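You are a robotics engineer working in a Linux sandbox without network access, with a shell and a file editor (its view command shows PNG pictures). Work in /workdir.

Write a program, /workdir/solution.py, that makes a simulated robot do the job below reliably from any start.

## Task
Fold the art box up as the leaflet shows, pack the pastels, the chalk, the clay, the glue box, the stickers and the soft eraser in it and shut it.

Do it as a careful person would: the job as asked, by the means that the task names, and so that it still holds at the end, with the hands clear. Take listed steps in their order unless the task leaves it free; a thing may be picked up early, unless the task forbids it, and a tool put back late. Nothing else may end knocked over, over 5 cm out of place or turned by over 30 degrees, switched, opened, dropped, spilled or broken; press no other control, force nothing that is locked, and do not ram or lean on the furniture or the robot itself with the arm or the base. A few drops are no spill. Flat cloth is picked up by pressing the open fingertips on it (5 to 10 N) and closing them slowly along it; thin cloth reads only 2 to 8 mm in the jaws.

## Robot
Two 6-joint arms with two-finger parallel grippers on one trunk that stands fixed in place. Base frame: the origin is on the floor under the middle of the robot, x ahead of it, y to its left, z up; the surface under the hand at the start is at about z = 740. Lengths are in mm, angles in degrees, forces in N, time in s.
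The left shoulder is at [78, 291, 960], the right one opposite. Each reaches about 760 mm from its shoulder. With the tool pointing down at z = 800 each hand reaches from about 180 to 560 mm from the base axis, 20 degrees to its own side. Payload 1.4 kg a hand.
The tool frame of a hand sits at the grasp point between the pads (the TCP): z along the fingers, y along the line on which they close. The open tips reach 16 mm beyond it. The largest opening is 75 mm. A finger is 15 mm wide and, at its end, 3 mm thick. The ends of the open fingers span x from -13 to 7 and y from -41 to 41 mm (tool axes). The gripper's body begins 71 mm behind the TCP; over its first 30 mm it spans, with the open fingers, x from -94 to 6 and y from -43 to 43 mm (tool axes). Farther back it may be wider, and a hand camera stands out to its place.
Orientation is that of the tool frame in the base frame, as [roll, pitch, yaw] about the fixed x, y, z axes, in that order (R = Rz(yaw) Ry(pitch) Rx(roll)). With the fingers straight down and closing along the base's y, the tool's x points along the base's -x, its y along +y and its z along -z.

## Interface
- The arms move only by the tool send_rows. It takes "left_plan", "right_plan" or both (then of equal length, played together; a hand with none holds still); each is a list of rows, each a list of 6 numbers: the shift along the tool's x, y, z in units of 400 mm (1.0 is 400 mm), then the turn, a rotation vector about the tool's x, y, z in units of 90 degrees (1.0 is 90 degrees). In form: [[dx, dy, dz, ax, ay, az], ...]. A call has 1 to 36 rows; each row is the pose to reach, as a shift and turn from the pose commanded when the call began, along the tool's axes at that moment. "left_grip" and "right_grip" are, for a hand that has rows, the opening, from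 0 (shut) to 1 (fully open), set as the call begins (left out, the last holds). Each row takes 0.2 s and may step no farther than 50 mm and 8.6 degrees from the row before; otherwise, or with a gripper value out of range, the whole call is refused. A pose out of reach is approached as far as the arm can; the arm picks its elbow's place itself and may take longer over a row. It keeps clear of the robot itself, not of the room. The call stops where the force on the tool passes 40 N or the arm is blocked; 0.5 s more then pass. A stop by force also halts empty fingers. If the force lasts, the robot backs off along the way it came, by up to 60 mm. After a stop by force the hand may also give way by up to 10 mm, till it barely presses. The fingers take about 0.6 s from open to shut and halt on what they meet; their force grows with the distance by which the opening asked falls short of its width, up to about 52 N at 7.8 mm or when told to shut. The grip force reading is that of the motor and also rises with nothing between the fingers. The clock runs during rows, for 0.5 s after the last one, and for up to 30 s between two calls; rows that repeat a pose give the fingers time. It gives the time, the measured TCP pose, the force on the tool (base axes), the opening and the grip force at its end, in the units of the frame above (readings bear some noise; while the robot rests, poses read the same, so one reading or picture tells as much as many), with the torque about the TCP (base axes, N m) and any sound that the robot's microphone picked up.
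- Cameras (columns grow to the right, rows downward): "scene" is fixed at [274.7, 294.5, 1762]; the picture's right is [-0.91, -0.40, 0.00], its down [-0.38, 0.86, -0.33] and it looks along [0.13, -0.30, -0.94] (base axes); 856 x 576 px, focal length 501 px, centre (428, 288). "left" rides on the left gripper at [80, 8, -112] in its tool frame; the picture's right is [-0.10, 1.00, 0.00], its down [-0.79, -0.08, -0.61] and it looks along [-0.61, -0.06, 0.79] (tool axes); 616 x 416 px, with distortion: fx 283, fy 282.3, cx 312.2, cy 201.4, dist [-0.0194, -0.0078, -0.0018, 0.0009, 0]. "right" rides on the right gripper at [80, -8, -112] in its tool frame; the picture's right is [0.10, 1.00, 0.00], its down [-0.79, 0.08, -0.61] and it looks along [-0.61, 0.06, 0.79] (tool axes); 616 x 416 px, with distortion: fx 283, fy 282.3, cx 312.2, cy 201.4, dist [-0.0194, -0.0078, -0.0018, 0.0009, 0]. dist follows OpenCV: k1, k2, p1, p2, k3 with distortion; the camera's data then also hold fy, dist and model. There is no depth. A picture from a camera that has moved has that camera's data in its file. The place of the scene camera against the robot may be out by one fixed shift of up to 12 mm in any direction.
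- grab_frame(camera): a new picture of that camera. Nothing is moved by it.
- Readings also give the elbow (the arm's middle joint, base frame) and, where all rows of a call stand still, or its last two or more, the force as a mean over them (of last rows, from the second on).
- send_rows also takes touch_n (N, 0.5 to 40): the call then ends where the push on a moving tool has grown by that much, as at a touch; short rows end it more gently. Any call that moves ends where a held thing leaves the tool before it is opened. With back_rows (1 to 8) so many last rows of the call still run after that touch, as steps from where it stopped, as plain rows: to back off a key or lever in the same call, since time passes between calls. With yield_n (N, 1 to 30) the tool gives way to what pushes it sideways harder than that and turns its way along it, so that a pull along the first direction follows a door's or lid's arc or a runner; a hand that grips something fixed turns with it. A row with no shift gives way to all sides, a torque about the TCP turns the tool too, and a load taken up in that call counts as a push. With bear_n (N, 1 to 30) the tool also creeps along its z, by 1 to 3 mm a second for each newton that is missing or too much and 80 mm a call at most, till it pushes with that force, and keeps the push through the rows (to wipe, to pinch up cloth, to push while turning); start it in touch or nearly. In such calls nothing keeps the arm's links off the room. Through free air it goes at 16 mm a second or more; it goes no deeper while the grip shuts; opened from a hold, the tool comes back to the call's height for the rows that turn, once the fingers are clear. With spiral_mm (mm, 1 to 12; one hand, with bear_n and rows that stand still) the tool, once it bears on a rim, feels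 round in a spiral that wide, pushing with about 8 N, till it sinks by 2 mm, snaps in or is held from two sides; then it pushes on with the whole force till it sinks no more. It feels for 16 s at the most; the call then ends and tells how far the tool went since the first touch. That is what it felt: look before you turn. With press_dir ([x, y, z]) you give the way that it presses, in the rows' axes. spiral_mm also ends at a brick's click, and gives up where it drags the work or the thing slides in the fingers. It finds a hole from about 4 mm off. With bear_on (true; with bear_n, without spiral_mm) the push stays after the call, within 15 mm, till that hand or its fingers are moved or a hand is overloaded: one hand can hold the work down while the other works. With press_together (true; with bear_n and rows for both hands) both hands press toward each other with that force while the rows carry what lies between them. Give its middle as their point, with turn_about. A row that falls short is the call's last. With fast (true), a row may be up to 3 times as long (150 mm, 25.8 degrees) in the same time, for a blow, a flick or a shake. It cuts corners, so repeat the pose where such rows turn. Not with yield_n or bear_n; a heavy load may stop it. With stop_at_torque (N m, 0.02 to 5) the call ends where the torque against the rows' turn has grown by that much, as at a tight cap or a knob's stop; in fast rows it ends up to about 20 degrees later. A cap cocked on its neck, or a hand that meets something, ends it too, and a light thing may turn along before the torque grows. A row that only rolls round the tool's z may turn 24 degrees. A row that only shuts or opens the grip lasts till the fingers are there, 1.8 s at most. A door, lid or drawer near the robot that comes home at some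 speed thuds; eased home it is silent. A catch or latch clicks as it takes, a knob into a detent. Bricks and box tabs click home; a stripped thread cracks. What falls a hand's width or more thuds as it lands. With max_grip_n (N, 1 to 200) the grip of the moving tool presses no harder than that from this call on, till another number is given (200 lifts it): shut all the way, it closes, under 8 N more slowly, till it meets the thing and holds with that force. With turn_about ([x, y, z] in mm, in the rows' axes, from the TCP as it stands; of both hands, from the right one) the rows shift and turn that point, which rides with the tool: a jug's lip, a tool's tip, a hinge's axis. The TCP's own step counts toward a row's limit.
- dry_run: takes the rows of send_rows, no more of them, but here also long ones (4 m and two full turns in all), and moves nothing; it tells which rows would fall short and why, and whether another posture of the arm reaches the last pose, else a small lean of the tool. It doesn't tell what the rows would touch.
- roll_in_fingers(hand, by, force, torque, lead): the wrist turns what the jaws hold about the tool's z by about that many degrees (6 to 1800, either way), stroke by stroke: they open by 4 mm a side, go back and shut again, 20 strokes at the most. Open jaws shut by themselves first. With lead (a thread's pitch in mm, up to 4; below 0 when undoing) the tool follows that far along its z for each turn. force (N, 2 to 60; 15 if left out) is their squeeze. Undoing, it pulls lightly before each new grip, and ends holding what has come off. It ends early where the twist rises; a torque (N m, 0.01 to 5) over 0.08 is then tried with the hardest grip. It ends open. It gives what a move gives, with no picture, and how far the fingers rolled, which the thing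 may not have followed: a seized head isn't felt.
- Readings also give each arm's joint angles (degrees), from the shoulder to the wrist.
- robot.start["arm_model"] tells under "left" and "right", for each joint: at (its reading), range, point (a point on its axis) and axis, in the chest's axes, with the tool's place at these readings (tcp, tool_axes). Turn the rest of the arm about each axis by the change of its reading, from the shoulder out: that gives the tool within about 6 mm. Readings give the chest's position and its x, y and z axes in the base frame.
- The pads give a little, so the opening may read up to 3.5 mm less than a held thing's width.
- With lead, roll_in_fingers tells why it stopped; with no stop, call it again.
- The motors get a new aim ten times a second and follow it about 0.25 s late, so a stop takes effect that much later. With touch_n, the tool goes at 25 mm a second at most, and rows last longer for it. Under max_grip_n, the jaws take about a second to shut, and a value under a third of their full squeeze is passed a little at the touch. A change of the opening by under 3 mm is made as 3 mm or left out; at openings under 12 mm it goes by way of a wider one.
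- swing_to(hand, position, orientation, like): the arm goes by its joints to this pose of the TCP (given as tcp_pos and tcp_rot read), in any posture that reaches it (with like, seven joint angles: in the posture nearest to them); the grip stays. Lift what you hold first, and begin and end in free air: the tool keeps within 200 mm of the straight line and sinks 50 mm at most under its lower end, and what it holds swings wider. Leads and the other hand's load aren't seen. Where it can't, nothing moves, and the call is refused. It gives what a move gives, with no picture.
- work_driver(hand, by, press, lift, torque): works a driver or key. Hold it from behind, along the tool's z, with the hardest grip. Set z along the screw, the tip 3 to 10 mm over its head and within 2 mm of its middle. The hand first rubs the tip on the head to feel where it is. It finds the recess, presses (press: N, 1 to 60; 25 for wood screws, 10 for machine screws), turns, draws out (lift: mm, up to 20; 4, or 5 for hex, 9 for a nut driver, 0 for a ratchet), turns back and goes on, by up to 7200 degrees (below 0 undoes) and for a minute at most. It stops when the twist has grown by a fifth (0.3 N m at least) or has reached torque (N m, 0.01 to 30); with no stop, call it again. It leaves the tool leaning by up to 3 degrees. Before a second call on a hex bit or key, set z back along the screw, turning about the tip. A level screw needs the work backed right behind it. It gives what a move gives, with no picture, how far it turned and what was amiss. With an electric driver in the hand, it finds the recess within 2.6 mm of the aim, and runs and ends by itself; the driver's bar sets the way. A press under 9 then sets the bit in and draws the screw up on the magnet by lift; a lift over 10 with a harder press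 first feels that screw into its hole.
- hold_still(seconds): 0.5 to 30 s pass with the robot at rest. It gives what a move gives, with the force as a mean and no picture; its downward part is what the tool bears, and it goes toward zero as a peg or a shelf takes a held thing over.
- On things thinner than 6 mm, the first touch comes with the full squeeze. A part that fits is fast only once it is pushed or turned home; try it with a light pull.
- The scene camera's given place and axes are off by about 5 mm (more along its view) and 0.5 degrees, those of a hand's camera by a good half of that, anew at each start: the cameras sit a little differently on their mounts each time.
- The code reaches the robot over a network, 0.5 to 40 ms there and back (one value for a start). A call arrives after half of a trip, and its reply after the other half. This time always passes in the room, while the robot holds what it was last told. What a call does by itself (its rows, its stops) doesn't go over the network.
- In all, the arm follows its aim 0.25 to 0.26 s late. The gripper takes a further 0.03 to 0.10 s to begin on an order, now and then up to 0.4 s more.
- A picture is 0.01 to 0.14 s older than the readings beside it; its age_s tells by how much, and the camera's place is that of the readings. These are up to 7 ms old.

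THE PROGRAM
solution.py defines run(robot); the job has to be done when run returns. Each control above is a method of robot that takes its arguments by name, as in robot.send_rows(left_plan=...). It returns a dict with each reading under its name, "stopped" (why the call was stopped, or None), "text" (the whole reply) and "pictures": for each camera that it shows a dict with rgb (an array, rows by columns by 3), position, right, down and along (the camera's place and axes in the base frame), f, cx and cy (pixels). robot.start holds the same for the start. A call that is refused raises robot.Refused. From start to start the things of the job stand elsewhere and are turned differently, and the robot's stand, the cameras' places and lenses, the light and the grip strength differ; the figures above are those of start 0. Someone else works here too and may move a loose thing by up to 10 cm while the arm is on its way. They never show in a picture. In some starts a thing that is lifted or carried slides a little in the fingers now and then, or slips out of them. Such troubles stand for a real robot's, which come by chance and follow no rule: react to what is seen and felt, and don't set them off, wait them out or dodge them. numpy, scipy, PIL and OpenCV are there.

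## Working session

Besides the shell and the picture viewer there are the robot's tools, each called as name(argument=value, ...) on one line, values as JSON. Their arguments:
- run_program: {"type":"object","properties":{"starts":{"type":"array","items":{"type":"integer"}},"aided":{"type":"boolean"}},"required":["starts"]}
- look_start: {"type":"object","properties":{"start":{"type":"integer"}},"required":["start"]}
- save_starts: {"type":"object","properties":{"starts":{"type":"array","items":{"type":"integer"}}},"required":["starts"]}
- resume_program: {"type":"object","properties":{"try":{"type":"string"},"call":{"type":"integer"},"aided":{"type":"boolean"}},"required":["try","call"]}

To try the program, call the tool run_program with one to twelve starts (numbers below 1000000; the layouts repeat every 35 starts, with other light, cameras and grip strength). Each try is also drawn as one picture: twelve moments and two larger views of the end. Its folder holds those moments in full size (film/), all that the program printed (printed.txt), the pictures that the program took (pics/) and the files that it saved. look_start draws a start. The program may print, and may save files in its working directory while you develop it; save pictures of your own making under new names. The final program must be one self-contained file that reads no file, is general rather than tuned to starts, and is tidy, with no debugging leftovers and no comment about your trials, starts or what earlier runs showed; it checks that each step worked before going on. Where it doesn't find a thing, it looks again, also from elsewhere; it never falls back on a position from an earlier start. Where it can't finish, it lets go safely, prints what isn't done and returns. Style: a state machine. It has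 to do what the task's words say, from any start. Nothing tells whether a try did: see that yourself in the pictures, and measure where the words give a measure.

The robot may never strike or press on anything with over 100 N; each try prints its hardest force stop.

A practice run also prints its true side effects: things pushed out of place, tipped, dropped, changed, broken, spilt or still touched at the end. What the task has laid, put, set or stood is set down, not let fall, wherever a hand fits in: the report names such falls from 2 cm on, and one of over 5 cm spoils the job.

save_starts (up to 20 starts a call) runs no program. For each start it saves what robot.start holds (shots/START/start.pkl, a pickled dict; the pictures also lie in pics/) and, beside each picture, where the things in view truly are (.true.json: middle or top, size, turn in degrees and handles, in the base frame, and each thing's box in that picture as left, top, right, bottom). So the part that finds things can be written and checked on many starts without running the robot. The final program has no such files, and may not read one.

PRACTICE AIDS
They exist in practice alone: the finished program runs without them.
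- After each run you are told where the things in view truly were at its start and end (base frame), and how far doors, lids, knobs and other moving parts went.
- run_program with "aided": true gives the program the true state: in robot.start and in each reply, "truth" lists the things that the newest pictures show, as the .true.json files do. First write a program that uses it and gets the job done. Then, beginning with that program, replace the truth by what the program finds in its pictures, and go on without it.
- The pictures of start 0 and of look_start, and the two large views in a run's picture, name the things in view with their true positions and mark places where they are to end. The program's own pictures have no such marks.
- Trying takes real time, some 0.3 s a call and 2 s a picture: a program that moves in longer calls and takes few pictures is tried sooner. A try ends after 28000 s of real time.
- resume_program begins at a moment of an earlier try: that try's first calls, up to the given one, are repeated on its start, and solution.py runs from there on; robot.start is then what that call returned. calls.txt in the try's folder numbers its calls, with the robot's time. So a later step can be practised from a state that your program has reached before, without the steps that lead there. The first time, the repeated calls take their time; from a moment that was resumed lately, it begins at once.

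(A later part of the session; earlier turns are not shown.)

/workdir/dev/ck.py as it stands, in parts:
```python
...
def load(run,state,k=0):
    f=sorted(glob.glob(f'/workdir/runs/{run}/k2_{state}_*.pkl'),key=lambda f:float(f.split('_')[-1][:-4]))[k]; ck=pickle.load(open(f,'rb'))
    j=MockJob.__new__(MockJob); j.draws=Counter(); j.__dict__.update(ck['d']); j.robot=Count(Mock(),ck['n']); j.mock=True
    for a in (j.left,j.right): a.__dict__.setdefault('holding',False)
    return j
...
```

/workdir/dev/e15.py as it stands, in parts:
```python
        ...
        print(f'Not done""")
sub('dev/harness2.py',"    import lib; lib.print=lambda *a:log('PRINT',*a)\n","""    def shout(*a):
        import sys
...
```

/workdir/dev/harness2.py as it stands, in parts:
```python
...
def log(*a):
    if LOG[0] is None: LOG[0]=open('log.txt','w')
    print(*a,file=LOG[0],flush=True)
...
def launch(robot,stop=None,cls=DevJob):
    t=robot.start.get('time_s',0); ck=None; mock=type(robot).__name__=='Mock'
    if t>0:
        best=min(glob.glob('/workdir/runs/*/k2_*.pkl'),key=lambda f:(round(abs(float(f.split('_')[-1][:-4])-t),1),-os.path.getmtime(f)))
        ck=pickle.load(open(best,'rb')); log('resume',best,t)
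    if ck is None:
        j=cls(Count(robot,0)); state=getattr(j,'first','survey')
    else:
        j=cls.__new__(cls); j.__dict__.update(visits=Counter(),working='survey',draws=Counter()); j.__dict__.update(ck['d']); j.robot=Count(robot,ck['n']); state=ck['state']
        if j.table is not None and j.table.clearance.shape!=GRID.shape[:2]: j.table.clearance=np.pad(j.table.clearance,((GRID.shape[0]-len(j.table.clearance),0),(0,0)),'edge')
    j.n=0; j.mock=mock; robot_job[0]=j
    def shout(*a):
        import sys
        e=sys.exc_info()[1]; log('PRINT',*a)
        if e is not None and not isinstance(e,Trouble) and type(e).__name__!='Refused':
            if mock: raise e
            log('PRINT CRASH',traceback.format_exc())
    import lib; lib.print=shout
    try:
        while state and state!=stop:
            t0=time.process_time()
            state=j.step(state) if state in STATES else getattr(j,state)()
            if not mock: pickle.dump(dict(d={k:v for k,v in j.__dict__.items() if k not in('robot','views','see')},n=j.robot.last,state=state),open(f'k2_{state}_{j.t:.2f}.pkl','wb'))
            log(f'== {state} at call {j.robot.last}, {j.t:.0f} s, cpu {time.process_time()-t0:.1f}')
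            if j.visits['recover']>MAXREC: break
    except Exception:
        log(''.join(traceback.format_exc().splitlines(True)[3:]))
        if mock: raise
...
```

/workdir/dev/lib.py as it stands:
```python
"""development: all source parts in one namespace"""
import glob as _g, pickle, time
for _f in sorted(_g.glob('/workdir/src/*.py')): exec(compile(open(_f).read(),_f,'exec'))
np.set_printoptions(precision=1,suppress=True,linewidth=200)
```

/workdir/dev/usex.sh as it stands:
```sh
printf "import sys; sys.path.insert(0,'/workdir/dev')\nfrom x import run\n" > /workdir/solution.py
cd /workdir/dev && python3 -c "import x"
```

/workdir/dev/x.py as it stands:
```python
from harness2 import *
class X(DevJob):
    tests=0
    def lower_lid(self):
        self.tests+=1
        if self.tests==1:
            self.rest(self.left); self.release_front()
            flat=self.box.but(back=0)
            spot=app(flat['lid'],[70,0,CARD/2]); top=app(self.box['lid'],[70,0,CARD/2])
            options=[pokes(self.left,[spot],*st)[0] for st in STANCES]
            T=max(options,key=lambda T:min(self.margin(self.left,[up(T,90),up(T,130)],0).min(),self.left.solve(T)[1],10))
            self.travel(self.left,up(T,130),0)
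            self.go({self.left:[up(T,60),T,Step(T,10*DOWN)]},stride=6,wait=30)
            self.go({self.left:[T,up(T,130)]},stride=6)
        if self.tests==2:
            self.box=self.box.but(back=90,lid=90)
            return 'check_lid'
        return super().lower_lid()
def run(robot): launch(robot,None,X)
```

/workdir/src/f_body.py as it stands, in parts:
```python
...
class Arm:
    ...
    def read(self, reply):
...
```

```bash
cd /workdir/dev; python3 - <<'EOF'
s=open('harness2.py').read()
s=s.replace("        ck=pickle.load(open(best,'rb')); log('resume',best,t)\n","        ck=pickle.load(open(best,'rb')); log('resume',best,t)\n        if abs(ck['d']['t']-t)>0.15: return log('NO MATCHING CHECKPOINT')\n")
open('harness2.py','w').write(s)
EOF
sh usex.sh; cat ../solution.py
```

```text
import sys; sys.path.insert(0,'/workdir/dev')
from x import run
```

run_program(starts=[3504,3507,3508], aided=true)

```text
start 3504: the program ran to its end; ended at 1957 s after 1423 calls; force stops 0; side effects: art clay on the floor; picture: runs/105_start3504/film.png
truly, at the start (base frame, mm): art box middle [420.0, -366.0, 741.0], turned -38.0 degrees; pastels middle [653.0, 64.0, 748.0], turned 143.0 degrees; art box inside top [421.0, -365.0, 743.0], turned -38.0 degrees; chalk middle [702.0, -84.0, 750.0], turned 128.0 degrees; clay middle [505.0, 8.0, 749.0], turned -29.0 degrees; glue box middle [88.0, -512.0, 750.0], turned -110.0 degrees; stickers middle [216.0, -611.0, 750.0], turned -5.0 degrees; soft eraser middle [337.0, -622.0, 748.0], turned -35.0 degrees; art box inner wall middle [315.0, -503.0, 741.0], turned to -0.0 degrees (shut 90.0, open 0.0); art box wall top middle [333.0, -480.0, 741.0], turned to -0.0 degrees (shut 90.0,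 open 0.0); art box left front ear middle [250.0, -377.0, 741.0], turned to -0.0 degrees (shut 90.0, open 0.0); art box front wall middle [351.0, -456.0, 741.0], turned to -0.0 degrees (shut 90.0, open 0.0); art box right front ear middle [453.0, -534.0, 741.0], turned to -0.0 degrees (shut 90.0, open 0.0); art box left side middle [319.0, -288.0, 741.0], turned to 0.0 degrees (shut 90.0, open 0.0); art box right side middle [522.0, -445.0, 741.0], turned to 0.0 degrees (shut 90.0, open 0.0)
truly, at the end (base frame, mm): art box middle [448.0, -155.0, 741.0], turned 10.0 degrees; pastels middle [408.0, -130.0, 751.0], turned -169.0 degrees; art box inside top [447.0, -153.0, 743.0], turned 10.0 degrees; chalk middle [406.0, -132.0, 770.0], turned -173.0 degrees; clay middle [380.0, 21.0, 9.0], turned 49.0 degrees; glue box middle [88.0, -512.0, 750.0], turned -110.0 degrees; stickers middle [230.0, -618.0, 750.0], turned 0.0 degrees; soft eraser middle [446.0, -187.0, 751.0], turned 9.0 degrees; art box wall top middle [462.0, -237.0, 794.0], turned to 91.5 degrees (shut 90.0, open 0.0); art box lid flap middle [400.0, 122.0, 849.0], turned to 76.1 degrees (shut 90.0, open 0.0); art box left side middle [347.0, -172.0, 768.0], turned to 89.7 degrees (shut 90.0, open 0.0); art box front wall middle [462.0, -241.0, 768.0], turned to 89.5 degrees (shut 90.0, open 0.0); art box inner wall middle [461.0, -234.0, 768.0], turned to 87.7 degrees (shut 90.0, open 0.0); art box right front ear middle [533.0, -225.0, 768.0], turned to 89.6 degrees (shut 90.0, open 0.0); art box left back ear middle [362.0, -85.0, 768.0], turned to 90.0 degrees (shut 90.0, open 0.0); art box left lid wing middle [317.0, 31.0, 815.0], turned to 91.1 degrees (shut 90.0, open 0.0)
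truly, parts that move: art box inner wall turns from 90 (shut) to 0 (open) degrees: -0 at the start, -0 to 120.1 on the way, 87.7 at the end; art box wall top turns from 90 (shut) to 0 (open) degrees: -0 at the start, -0 to 97.4 on the way, 91.5 at the end; art box left front ear turns from 90 (shut) to 0 (open) degrees: -0 at the start, -77.9 to 145.1 on the way, 89.6 at the end; art box front wall turns from 90 (shut) to 0 (open) degrees: -0 at the start, -0 to 90.5 on the way, 89.5 at the end; art box right front ear turns from 90 (shut) to 0 (open) degrees: -0 at the start, -62.4 to 145.7 on the way, 89.6 at the end; art box left side turns from 90 (shut) to 0 (open) degrees: 0 at the start, -0.4 to 161 on the way, 89.7 at the end; art box right side turns from 90 (shut) to 0 (open) degrees: 0 at the start, 0 to 157.3 on the way, 89.6 at the end; art box left lid wing turns from 90 (shut) to 0 (open) degrees: 0 at the start, -0.3 to 154.8 on the way, 91.1 at the end

start 3507: the program ran to its end; ended at 1337 s after 788 calls; force stops 0; side effects: none; picture: runs/105_start3507/film.png
truly, at the start (base frame, mm): art box middle [358.0, -341.0, 741.0], turned -66.0 degrees; pastels middle [771.0, -144.0, 748.0], turned -113.0 degrees; art box inside top [360.0, -340.0, 743.0], turned -66.0 degrees; chalk middle [713.0, 35.0, 750.0], turned -68.0 degrees; clay middle [643.0, -70.0, 749.0], turned -38.0 degrees; glue box middle [379.0, -687.0, 750.0], turned -41.0 degrees; stickers middle [67.0, -482.0, 750.0], turned 125.0 degrees; soft eraser middle [321.0, -582.0, 748.0], turned 133.0 degrees; art box right front ear middle [307.0, -503.0, 741.0], turned to -0.0 degrees (shut 90.0, open 0.0); art box inner wall middle [200.0, -410.0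, 741.0], turned to -0.0 degrees (shut 90.0, open 0.0); art box wall top middle [227.0, -399.0, 741.0], turned to -0.0 degrees (shut 90.0, open 0.0); art box front wall middle [255.0, -387.0, 741.0], turned to -0.0 degrees (shut 90.0, open 0.0); art box right side middle [410.0, -458.0, 741.0], turned to 0.0 degrees (shut 90.0, open 0.0); art box left front ear middle [204.0, -269.0, 741.0], turned to -0.0 degrees (shut 90.0, open 0.0); art box right back ear middle [513.0, -413.0, 741.0], turned to 0.0 degrees (shut 90.0, open 0.0)
truly, at the end (base frame, mm): art box inside top [447.0, -112.0, 743.0], turned 9.0 degrees; art box wall top middle [460.0, -196.0, 795.0], turned to 88.0 degrees (shut 90.0, open 0.0); art box front wall middle [460.0, -200.0, 768.0], turned to 89.5 degrees (shut 90.0, open 0.0); art box inner wall middle [459.0, -193.0, 769.0], turned to 91.2 degrees (shut 90.0, open 0.0); art box lid flap middle [458.0, -188.0, 767.0], turned to 85.8 degrees (shut 90.0, open 0.0); art box left side middle [347.0, -129.0, 768.0], turned to 89.7 degrees (shut 90.0, open 0.0); art box left lid wing middle [350.0, -124.0, 771.0], turned to 88.1 degrees (shut 90.0, open 0.0); art box lid middle [446.0, -107.0, 792.0], turned to 94.0 degrees (shut 90.0, open 0.0); art box back wall middle [434.0, -27.0, 768.0], turned to 87.7 degrees (shut 90.0, open 0.0); art box right lid wing middle [543.0, -95.0, 771.0], turned to 88.9 degrees (shut 90.0, open 0.0); art box right side middle [547.0, -98.0, 768.0], turned to 89.9 degrees (shut 90.0, open 0.0); art kit leaflet middle [638.0, -572.0, 873.0], turned -140.0 degrees
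truly, parts that move: art box right front ear turns from 90 (shut) to 0 (open) degrees: -0 at the start, -76.9 to 145.7 on the way, 89.6 at the end; art box inner wall turns from 90 (shut) to 0 (open) degrees: -0 at the start, -0 to 120.1 on the way, 91.2 at the end; art box wall top turns from 90 (shut) to 0 (open) degrees: -0 at the start, -0 to 97.2 on the way, 88 at the end; art box front wall turns from 90 (shut) to 0 (open) degrees: -0 at the start, -0 to 90.5 on the way, 89.5 at the end; art box right side turns from 90 (shut) to 0 (open) degrees: 0 at the start, 0 to 161 on the way, 89.9 at the end; art box left front ear turns from 90 (shut) to 0 (open) degrees: -0 at the start, -77.9 to 144.9 on the way, 89.6 at the end; art box right back ear turns from 90 (shut) to 0 (open) degrees: 0 at the start, -76.9 to 172 on the way, 90.6 at the end; art box left side turns from 90 (shut) to 0 (open) degrees: 0 at the start, -0.6 to 161 on the way, 89.7 at the end

start 3508: the program ran to its end; ended at 1124 s after 662 calls; force stops 0; side effects: none; picture: runs/105_start3508/film.png
truly, at the start (base frame, mm): art box middle [410.0, -90.0, 741.0], turned 152.0 degrees; pastels middle [650.0, 228.0, 748.0], turned -2.0 degrees; art box inside top [409.0, -92.0, 743.0], turned 152.0 degrees; chalk middle [373.0, 310.0, 750.0], turned -175.0 degrees; clay middle [471.0, 400.0, 749.0], turned -46.0 degrees; glue box middle [653.0, -434.0, 750.0], turned -18.0 degrees; stickers middle [511.0, -399.0, 750.0], turned -99.0 degrees; soft eraser middle [573.0, -313.0, 748.0], turned -29.0 degrees; art box lid flap middle [258.0, -377.0, 741.0], turned to 0.0 degrees (shut 90.0, open 0.0); art box lid middle [306.0, -286.0, 741.0], turned to 0.0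 degrees (shut 90.0, open 0.0); art box left lid wing middle [408.0, -344.0, 741.0], turned to 0.0 degrees (shut 90.0, open 0.0); art box right lid wing middle [201.0, -234.0, 741.0], turned to 0.0 degrees (shut 90.0, open 0.0); art box back wall middle [357.0, -190.0, 741.0], turned to -0.0 degrees (shut 90.0, open 0.0); art box left back ear middle [470.0, -250.0, 741.0], turned to 0.0 degrees (shut 90.0, open 0.0); art box right back ear middle [244.0, -130.0, 741.0], turned to 0.0 degrees (shut 90.0, open 0.0); art box right front ear middle [349.0, 69.0, 741.0], turned to -0.0 degrees (shut 90.0, open 0.0)
truly, at the end (base frame, mm): art box middle [376.0, 43.0, 741.0], turned 179.0 degrees; art box wall top middle [377.0, 127.0, 795.0], turned to 88.2 degrees (shut 90.0, open 0.0); art box front wall middle [377.0, 130.0, 768.0], turned to 89.5 degrees (shut 90.0, open 0.0); art box inner wall middle [377.0, 123.0, 769.0], turned to 91.0 degrees (shut 90.0, open 0.0); art box lid flap middle [377.0, 118.0, 766.0], turned to 85.2 degrees (shut 90.0, open 0.0); art box lid middle [376.0, 36.0, 791.0], turned to 94.6 degrees (shut 90.0, open 0.0); art box right side middle [275.0, 44.0, 768.0], turned to 90.0 degrees (shut 90.0, open 0.0); art box right lid wing middle [279.0, 40.0, 770.0], turned to 91.0 degrees (shut 90.0, open 0.0); art box back wall middle [375.0, -44.0, 768.0], turned to 87.8 degrees (shut 90.0, open 0.0); art box right back ear middle [303.0, -39.0, 768.0], turned to 89.5 degrees (shut 90.0, open 0.0); art box left side middle [478.0, 42.0, 768.0], turned to 89.7 degrees (shut 90.0, open 0.0)
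truly, parts that move: art box lid flap turns from 90 (shut) to 0 (open) degrees: 0 at the start, -0.3 to 148.9 on the way, 85.2 at the end; art box lid turns from 90 (shut) to 0 (open) degrees: 0 at the start, -1.7 to 94.6 on the way, 94.6 at the end; art box left lid wing turns from 90 (shut) to 0 (open) degrees: 0 at the start, -0.1 to 150.1 on the way, 88.1 at the end; art box right lid wing turns from 90 (shut) to 0 (open) degrees: 0 at the start, 0 to 155.2 on the way, 91 at the end; art box back wall turns from 90 (shut) to 0 (open) degrees: -0 at the start, -2.1 to 90.5 on the way, 87.8 at the end; art box left back ear turns from 90 (shut) to 0 (open) degrees: 0 at the start, -77.3 to 172 on the way, 91 at the end; art box right back ear turns from 90 (shut) to 0 (open) degrees: 0 at the start, -78.8 to 172 on the way, 89.5 at the end; art box right front ear turns from 90 (shut) to 0 (open) degrees: -0 at the start, -78.8 to 144.7 on the way, 89.6 at the end
```

```bash
cd /workdir; grep -n "clay\|PRINT\|^==\|^work" runs/105_start3504/log.txt | cut -c1-190 | head -90
```

```text
2:things [('past', (2, 1, 2, 17)), ('glue', (806, 866, -56, 72)), ('stic', (0, 3, 0, 20)), ('chal', (2, 2, 0, 21)), ('clay', False), ('soft', (-1, 1, -2, 16))]
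4:== plan_work at call 77, 125 s, cpu 24.5
5:work [ 400. -130.] -15 [(410, -327, -21), (400, -130, -15)] {'chalk', 'pastels'} ['pastels'] 0
29:== drag_blank at call 153, 232 s, cpu 14.3
38:== drag_blank at call 168, 268 s, cpu 0.9
47:== drag_blank at call 185, 303 s, cpu 1.0
55:== drag_blank at call 204, 338 s, cpu 0.9
57:== hook_side at call 209, 343 s, cpu 0.3
62:== carry_blank at call 225, 379 s, cpu 0.2
66:== raise_sides at call 234, 395 s, cpu 0.5
69:== raise_sides at call 246, 434 s, cpu 0.6
73:== raise_sides at call 254, 452 s, cpu 0.5
74:== front_ears at call 254, 452 s, cpu 0.0
80:== front_ears at call 267, 477 s, cpu 0.6
87:== front_ears at call 279, 496 s, cpu 0.6
98:== front_ears at call 311, 563 s, cpu 1.4
99:== raise_front at call 311, 563 s, cpu 0.0
102:== roll_front at call 321, 584 s, cpu 0.5
103:== lock_front at call 330, 598 s, cpu 0.1
108:== back_ears at call 342, 619 s, cpu 0.1
116:== back_ears at call 352, 638 s, cpu 0.5
124:== back_ears at call 366, 661 s, cpu 0.9
125:== raise_lid at call 366, 661 s, cpu 0.0
133:== fold_wings at call 387, 693 s, cpu 1.3
140:== fold_wings at call 404, 720 s, cpu 5.4
147:== fold_wings at call 422, 762 s, cpu 10.9
154:== fold_wings at call 440, 799 s, cpu 5.8
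155:== fold_flap at call 440, 799 s, cpu 0.0
162:== set_box at call 457, 827 s, cpu 4.1
165:== pack at call 463, 833 s, cpu 0.7
175:== pack at call 537, 926 s, cpu 5.1
185:== pack at call 608, 1015 s, cpu 5.1
206:== pack at call 694, 1141 s, cpu 7.9
208:PRINT pack: the glue box cannot be moved to a better place
209:== recover at call 751, 1202 s, cpu 4.8
211:== pack at call 754, 1206 s, cpu 0.3
221:== pack at call 825, 1287 s, cpu 5.0
223:PRINT pack: the glue box cannot be moved to a better place
224:== recover at call 882, 1350 s, cpu 4.8
226:== pack at call 886, 1355 s, cpu 0.3
236:== pack at call 959, 1440 s, cpu 5.0
238:PRINT pack: the glue box cannot be moved to a better place
239:== recover at call 1016, 1503 s, cpu 4.8
241:== pack at call 1020, 1508 s, cpu 0.3
251:== pack at call 1092, 1590 s, cpu 5.0
253:PRINT pack: the glue box cannot be moved to a better place
254:== recover at call 1149, 1652 s, cpu 4.7
256:== pack at call 1153, 1657 s, cpu 0.3
266:== pack at call 1226, 1741 s, cpu 4.9
268:PRINT pack: the glue box cannot be moved to a better place
269:== recover at call 1283, 1802 s, cpu 4.6
271:== pack at call 1286, 1806 s, cpu 0.3
281:== pack at call 1359, 1890 s, cpu 5.0
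283:PRINT pack: the glue box cannot be moved to a better place
284:== recover at call 1416, 1952 s, cpu 4.7
286:== pack at call 1420, 1956 s, cpu 0.3
```

View /workdir/runs/105_start3504/film.png

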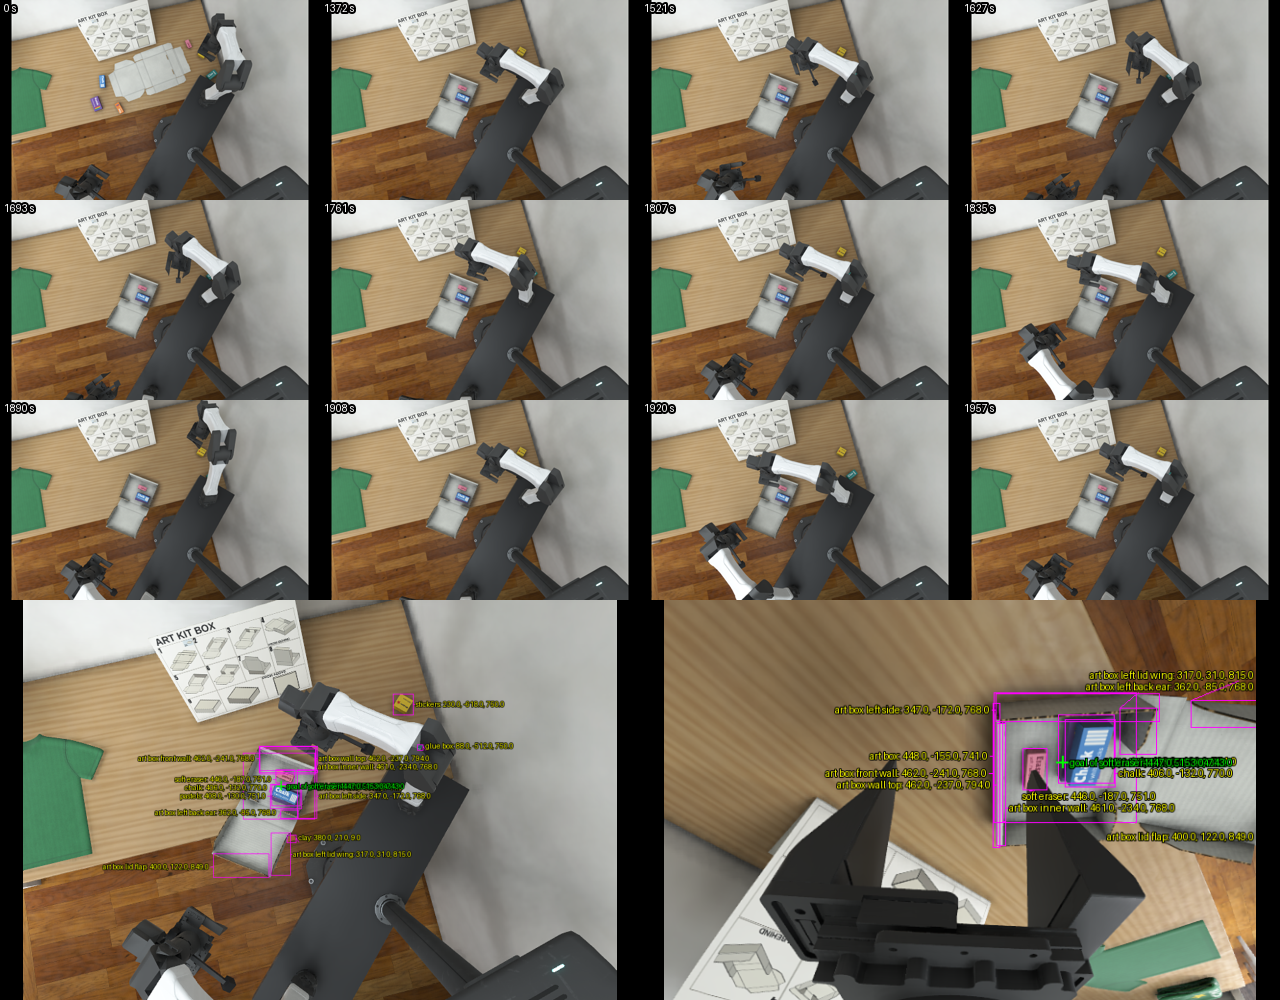

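```bash
cd /workdir; head -8 runs/105_start3504/log.txt | cut -c1-250; cat src/i_survey.py; ls runs/105_start3504 | grep -v k2_ | head -20
```

```text
blank [ 419.7 -364.9] -37.8 err [-0.3  1.1] 0.2 offsets [-0.   0.  -0.1 -1.7  0.5 -0.9  0.4  0.  -0.3  0.   0.1] [-0.2  0.   0.5  0.9 -0.1 -2.7 -0.4  0.7 -0.   0.1 -0.2]
things [('past', (2, 1, 2, 17)), ('glue', (806, 866, -56, 72)), ('stic', (0, 3, 0, 20)), ('chal', (2, 2, 0, 21)), ('clay', False), ('soft', (-1, 1, -2, 16))]
table [ 217.8 -217.8] -45.0 [(array([ 0.7, -0.7,  0. ]), np.float64(992.7779207859128)), (array([-0.7, -0.7,  0. ]), np.float64(381.83766184073573))]
== plan_work at call 77, 125 s, cpu 24.5
work [ 400. -130.] -15 [(410, -327, -21), (400, -130, -15)] {'chalk', 'pastels'} ['pastels'] 0
  found pastels [651.8  64.5 748.5] err [-1.2 -0.6  0.5] 0 (92, 54, 17) tilt 0 views 2
  pick pastels left [3.3 1.1]
  at pastels: l tip [-82.1 481.2   5.9] err [-0.7  1.2 -0.5] [ 0.   0.1 -0.1] F [-0.3 -0.3  0.7] w 75.0


# ---------------------------------------------------------------- looking round

# where the left hand stands to look round (x, y, heading, pitch); the right one stands opposite, but not as far out
STATIONS = ((330, 230, -55, 5), (350, 300, -5, 15), (340, 310, 40, 5), (260, 470, 15, 0), (320, 310, -10, -15))
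MORE_STATIONS = ((430, 330, 25, 10), (440, 200, -20, 5), (280, 320, 70, -10), (400, 330, -40, -10))


class Lost(Trouble):
    """The pictures do not show the box near where it was."""


class Lookout(Body):
    """Finds the box, the things and the table, and keeps track of them."""
    table = None
    strays = frozenset()  # the things that have been noticed to lie elsewhere than they did

    def rest(self, arm):
        """Takes an arm out of the way, to its own side."""
        if gap(arm.goal, REST[arm.side]).max() > 1:
            self.travel(arm, REST[arm.side])

    def look_round(self, stations):
        """Pictures of the whole table, from both hands and from the scene camera."""
        views = []
        for x, y, heading, pitch in stations:
            for arm in (self.left, self.right):
                out, turn = (y, heading) if arm.name == 'left' or y < 400 else (330, 0)
                station = pose([x, -out * arm.kin.sign, 965], hand_down(-turn * arm.kin.sign, pitch))
                if self.margin(arm, [station], OPEN)[0] > 0:
                    with contextlib.suppress(NoWay):
                        self.travel(arm, station, OPEN)
            views += [self.see(self.left.camera), self.see(self.right.camera)]
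            views += [self.see(self.scene)] if abs(heading) > 5 else []
        return views

    def look_at_blank(self, arm, count=5):
        """Pictures of the blank's corners from postures that differ as much as they can."""
        random = np.random.default_rng(0)
        corners = [app(self.box.floor, [x, y, 0]) for x in (-110, 110) for y in (-120, 120)]
        poses = np.array([tip_at(corners[k % 4], hand_down(*random.uniform([-100, -30, -30], [100, 30, 30])),
                                 (-20, 0, random.uniform(130, 220))) for k in range(600)])
        poses = poses[self.margin(arm, poses, OPEN, touching=()) > 20]
        postures, chosen = arm.solve(poses)[0], []
        spacing = np.linalg.norm(postures - postures.mean(0), axis=1)
        for _ in range(min(count, len(poses))):
            chosen.append(spacing.argmax())
            spacing = np.linalg.norm(postures[:, None] - postures[chosen], axis=-1).min(1)
        views = []
        while chosen:
            chosen.sort(key=lambda k: -np.linalg.norm(postures[k] - arm.q))
            self.travel(arm, poses[chosen.pop()])
            views.append(self.see(arm.camera))
        self.rest(arm)
        return views

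    def look(self, doubt=ON_TABLE, earlier=(), **ranges):
        """Brings the box up to date from all three cameras; if its edges are not where they were, it is sought anew."""
        before = self.box
        if doubt is not IN_HAND:
            self.box = self.box.but(on_table(*self.box.floor[:2, 3], yaw_of(self.box.floor)))
        self.views = [self.see(camera) for camera in (self.scene, self.left.camera, self.right.camera)] + list(earlier)
        box = track(self.box, self.views, ranges, doubt).box
        share = borne_out(box, self.views)
        if share < 0.55 and doubt is not IN_HAND:
            self.log('  lost', round(share, 2))
            for view in self.views:
                view.pose = view.expected()
            other = track(locate(self.box, self.views), self.views, ranges, 2.5 * ON_TABLE).box
            box = other if borne_out(other, self.views) > share + 0.1 else box
            if borne_out(box, self.views) < 0.35:
                raise Lost('the box is not where it was')
        self.box = box
        self.blocks.update({name: Block(box.floor @ inv(before.floor) @ block.pose, block.size)
                            for name, block in self.blocks.items() if name in THINGS and before.holds(block)})
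        self.notice_moves(self.views)

    def notice_moves(self, views):
        """Finds again the things on the table that some pictures show to have moved; tells whether there are any."""
        moved = {}
        for name, before in self.blocks.items():
            if name in THINGS and not self.box.holds(before) and has_left(name, before, views):
                block = find_thing(name, self.table.crop(views, self.box), self.box, self.things(but=name), cells_near(before, 130))
                if block and block.size == before.size and gap(block.pose, before.pose)[0] > 20:
                    moved[name] = block
                    self.log('  moved', name, before.pose[:2, 3].round(), block.pose[:2, 3].round())
        self.blocks.update(moved)
        self.strays = self.strays.union(moved)
        return bool(moved)

    def seek_box(self):
        """Looks all round for a box that has strayed far."""
        self.box = locate(self.box, self.look_round(STATIONS), 3)
        for arm in (self.left, self.right):
            self.rest(arm)

    def vantage(self, arm, middle, sights, shun, roam=0):
        """A pose, unlike those of the views in shun, from which the hand's camera best sees something round a point.

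        For a view, sights gives each part's points that are in sight and how many it has in all.
        """
        random = np.random.default_rng(len(shun))
        poses = np.array([tip_at(middle, hand_down(*random.uniform([-130, -25, -25], [130, 30, 25])),
                                 random.uniform([-20, -40, 90], [30, 40, 210])) for _ in range(300)])
        poses[:, :2, 3] += random.uniform(-roam, roam, (len(poses), 2))
        poses = poses[self.margin(arm, poses, OPEN, touching=()) > 15][:60]
        partner, view = self.other(arm), copy.copy(arm.camera.latest)
        centres, radii = partner.kin.balls(partner.q, partner.opening)

        def worth(T):
            view.pose, shares = T @ arm.camera.seat, []
            for points, count in sights(view):
                rays, balls = points - view.pose[:3, 3], centres - view.pose[:3, 3]
                along = np.clip(rays @ balls.T / (rays ** 2).sum(1, keepdims=True), 0, 1)
                shares.append(np.sqrt((np.linalg.norm(along[..., None] * rays[:, None] - balls, axis=-1) > radii + 12).all(1).sum() / count))
            alike = sum(np.exp(-np.linalg.norm(view.pose[:3, 3] - other.pose[:3, 3]) / 80) for other in shun)
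            return np.mean(shares) + min(shares) - alike - gap(T, arm.pose) @ [0.0005, 0.002]

        return max(poses, key=worth, default=arm.pose)

    def face_panels(self, arm, ranges, shun=()):
        """Takes a hand to where its camera sees some panels wherever they are in their ranges."""
        states = [self.box] + [self.box.but(**{name: ends[k] for name, ends in ranges.items()}) for k in (0, 1)]

        def sights(view):
            return [(edges.points[edges.panel == k], (RIM_PANEL == k).sum()) for box in states
                    for edges in [visible_edges(box, view, np.isin(NAMES, list(ranges)))] for k in map(NAMES.index, ranges)]

        self.travel(arm, self.vantage(arm, np.mean([box.corners(name).mean(0) for box in states for name in ranges], 0), sights, shun), OPEN)

    def face_thing(self, arm, name, shun=()):
        """Takes a hand to where its camera sees a thing and the room round it."""
        block = self.blocks[name]
        points = np.vstack([Block(block.pose, np.add(block.size, [more, more, 0])).corners() for more in (0, 12, 24)])

        def sights(view):
            sight = in_sight(view, block.pose[:3, 3], self.box, self.things(but=name))
            return [(points[sample(sight, view.project(points)[None])[0] > 0.5], len(points))]

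        self.travel(arm, self.vantage(arm, block.pose[:3, 3], sights, shun), OPEN)

    def look_at_gap(self, views):
        """Pictures of the part of the table within reach that the views show least of."""
        points = np.dstack([GRID, np.full(GRID.shape[:2], TABLE + 10)])
        arms = self.left, self.right
        wanted = (self.table.top() & ~footprint(self.box) & (TRUNK.room(points + [0, 0, 100], 0) > 0)
                  & (np.minimum(*(stretch(arm, points) for arm in arms)) < 320))
        wanted = wanted / (1 + from_above(self.table.crop(views, self.box), [1] * len(views))[1]) ** 2
        middle = points.reshape(-1, 3)[cv2.GaussianBlur(wanted, (0, 0), 25 / CELL).argmax()]
        spots = points[(wanted > wanted.max() / 3) & (np.linalg.norm(points - middle, axis=-1) < 120)][::5]
        arm = min(arms, key=lambda arm: np.linalg.norm(middle - arm.kin.base))

        def sights(view):
            open_to_view = TRUNK.room(np.linspace(spots, view.pose[:3, 3], 12), 5).min(0) > 0
            return [(spots[open_to_view & (sample(view.free, view.project(spots)[None])[0] > 0.5)], len(spots))]

        found = []
        with contextlib.suppress(NoWay):
            for _ in range(2 * bool(len(spots))):
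                self.travel(arm, self.vantage(arm, middle, sights, found + views[-2:], 150), OPEN)
                found.append(self.see(arm.camera))
        return found

    def inspect(self, arm, doubt=ON_TABLE, **ranges):
        """Measures some creases with the help of a free hand, from one place after another till they are seen well."""
        earlier, expected = [], self.box.angles
        for _ in range(3):
            self.box = self.box.but(**expected)
            self.face_panels(arm, ranges, earlier)
            self.look(doubt, earlier, **ranges)
            earlier.append(arm.camera.latest)
            evidence = [support(self.box, self.views, np.isin(NAMES, name)) for name in ranges]
            self.log('  evidence', np.round(evidence).tolist())
            if all(found > max(0.5 * count, 8) for found, count in evidence):
                return

    def things(self, but=None):
        return [block for name, block in self.blocks.items() if name in THINGS and name != but]

    def find_near(self, name, views, looks):
        """A thing that is near where it was, from these pictures and at least so many looks of the nearer hand."""
        before, near = self.blocks[name], cells_near(self.blocks[name], 160)
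        arm = min((self.left, self.right), key=lambda arm: gap(arm.pose, before.pose)[0])
        for look in range(4):
            if look:
                with contextlib.suppress(NoWay):
                    self.face_thing(arm, name, [view for view in views if view.camera is arm.camera])
                views += [self.see(arm.camera), self.see(self.scene)]
            if views and look >= looks:
                block = find_thing(name, self.table.crop(views, self.box), self.box, self.things(but=name), near, before.pose[2, 3] - TABLE)
                if block and (lies_flat(block, self.things(but=name)) or look > 1):
                    return block
        return None

    def search(self, names, views, rounds, where):
        """These things as they are found in the cells where, looking from more places while one is missing."""
        found, others = {}, [block for name, block in self.blocks.items() if name in THINGS and name not in names]
        for stations in (*rounds, None, None):
            if len(found) < len(names):
                views += self.look_at_gap(views) if stations is None else self.look_round(stations)
                cropped = self.table.crop(views, self.box)
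                blocks = {name: find_thing(name, cropped, self.box, others, where) for name in names if name not in found}
                found.update({name: block for name, block in blocks.items() if block})
        for arm in (self.left, self.right):
            self.rest(arm)
        return found

    def find_again(self, name, views=(), looks=0):
        """Brings a thing up to date: from close by if it is near where it was, else by looking all round."""
        views = list(views)
        block = self.find_near(name, views, looks) if name in self.blocks else None
        block = block or self.search([name], views, (STATIONS, MORE_STATIONS), self.table.top()).get(name)
        self.found(name, views, block)
        if block is None:
            if name in self.blocks and not self.box.holds(self.blocks[name]):
                del self.blocks[name]
            raise Trouble(f'the {name} is not to be seen')
        self.blocks[name] = block

    def survey(self):
        for arm in (self.left, self.right):
            self.anchor(arm)
        views = self.look_round(STATIONS)
        self.record(views)
        blank = find_blank(views)
        if blank is None:
            views += self.look_round(MORE_STATIONS)
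            blank = find_blank(views)
        if blank is None:
            raise Trouble('the flat box is not to be seen')
        if blank.floor[1, 1] < 0 and self.mirror == 1:
            self.reset(-1)
            return 'survey'
        self.box = blank
        self.table = self.blocks['table'] = Table(views, blank, [])
        views += self.look_at_blank(self.right) + self.look_at_blank(self.left)
        self.box = calibrate(blank, views, 2)[0]
        self.record(views)
        self.blocks.update(self.search(THINGS, views, ((), MORE_STATIONS), self.table.top() & ~footprint(self.box)))
        self.table = self.blocks['table'] = Table(views, self.box, self.things())
        self.record(views)
        return 'plan_work'
calls.txt
film
film.png
log.txt
pics
printed.txt
snap_00.pkl
snap_00.png
snap_01.pkl
snap_01.png
snap_02.pkl
snap_02.png
snap_03.pkl
snap_03.png
snap_04.pkl
snap_04.png
snap_05.pkl
snap_05.png
snap_06.pkl
snap_06.png
```

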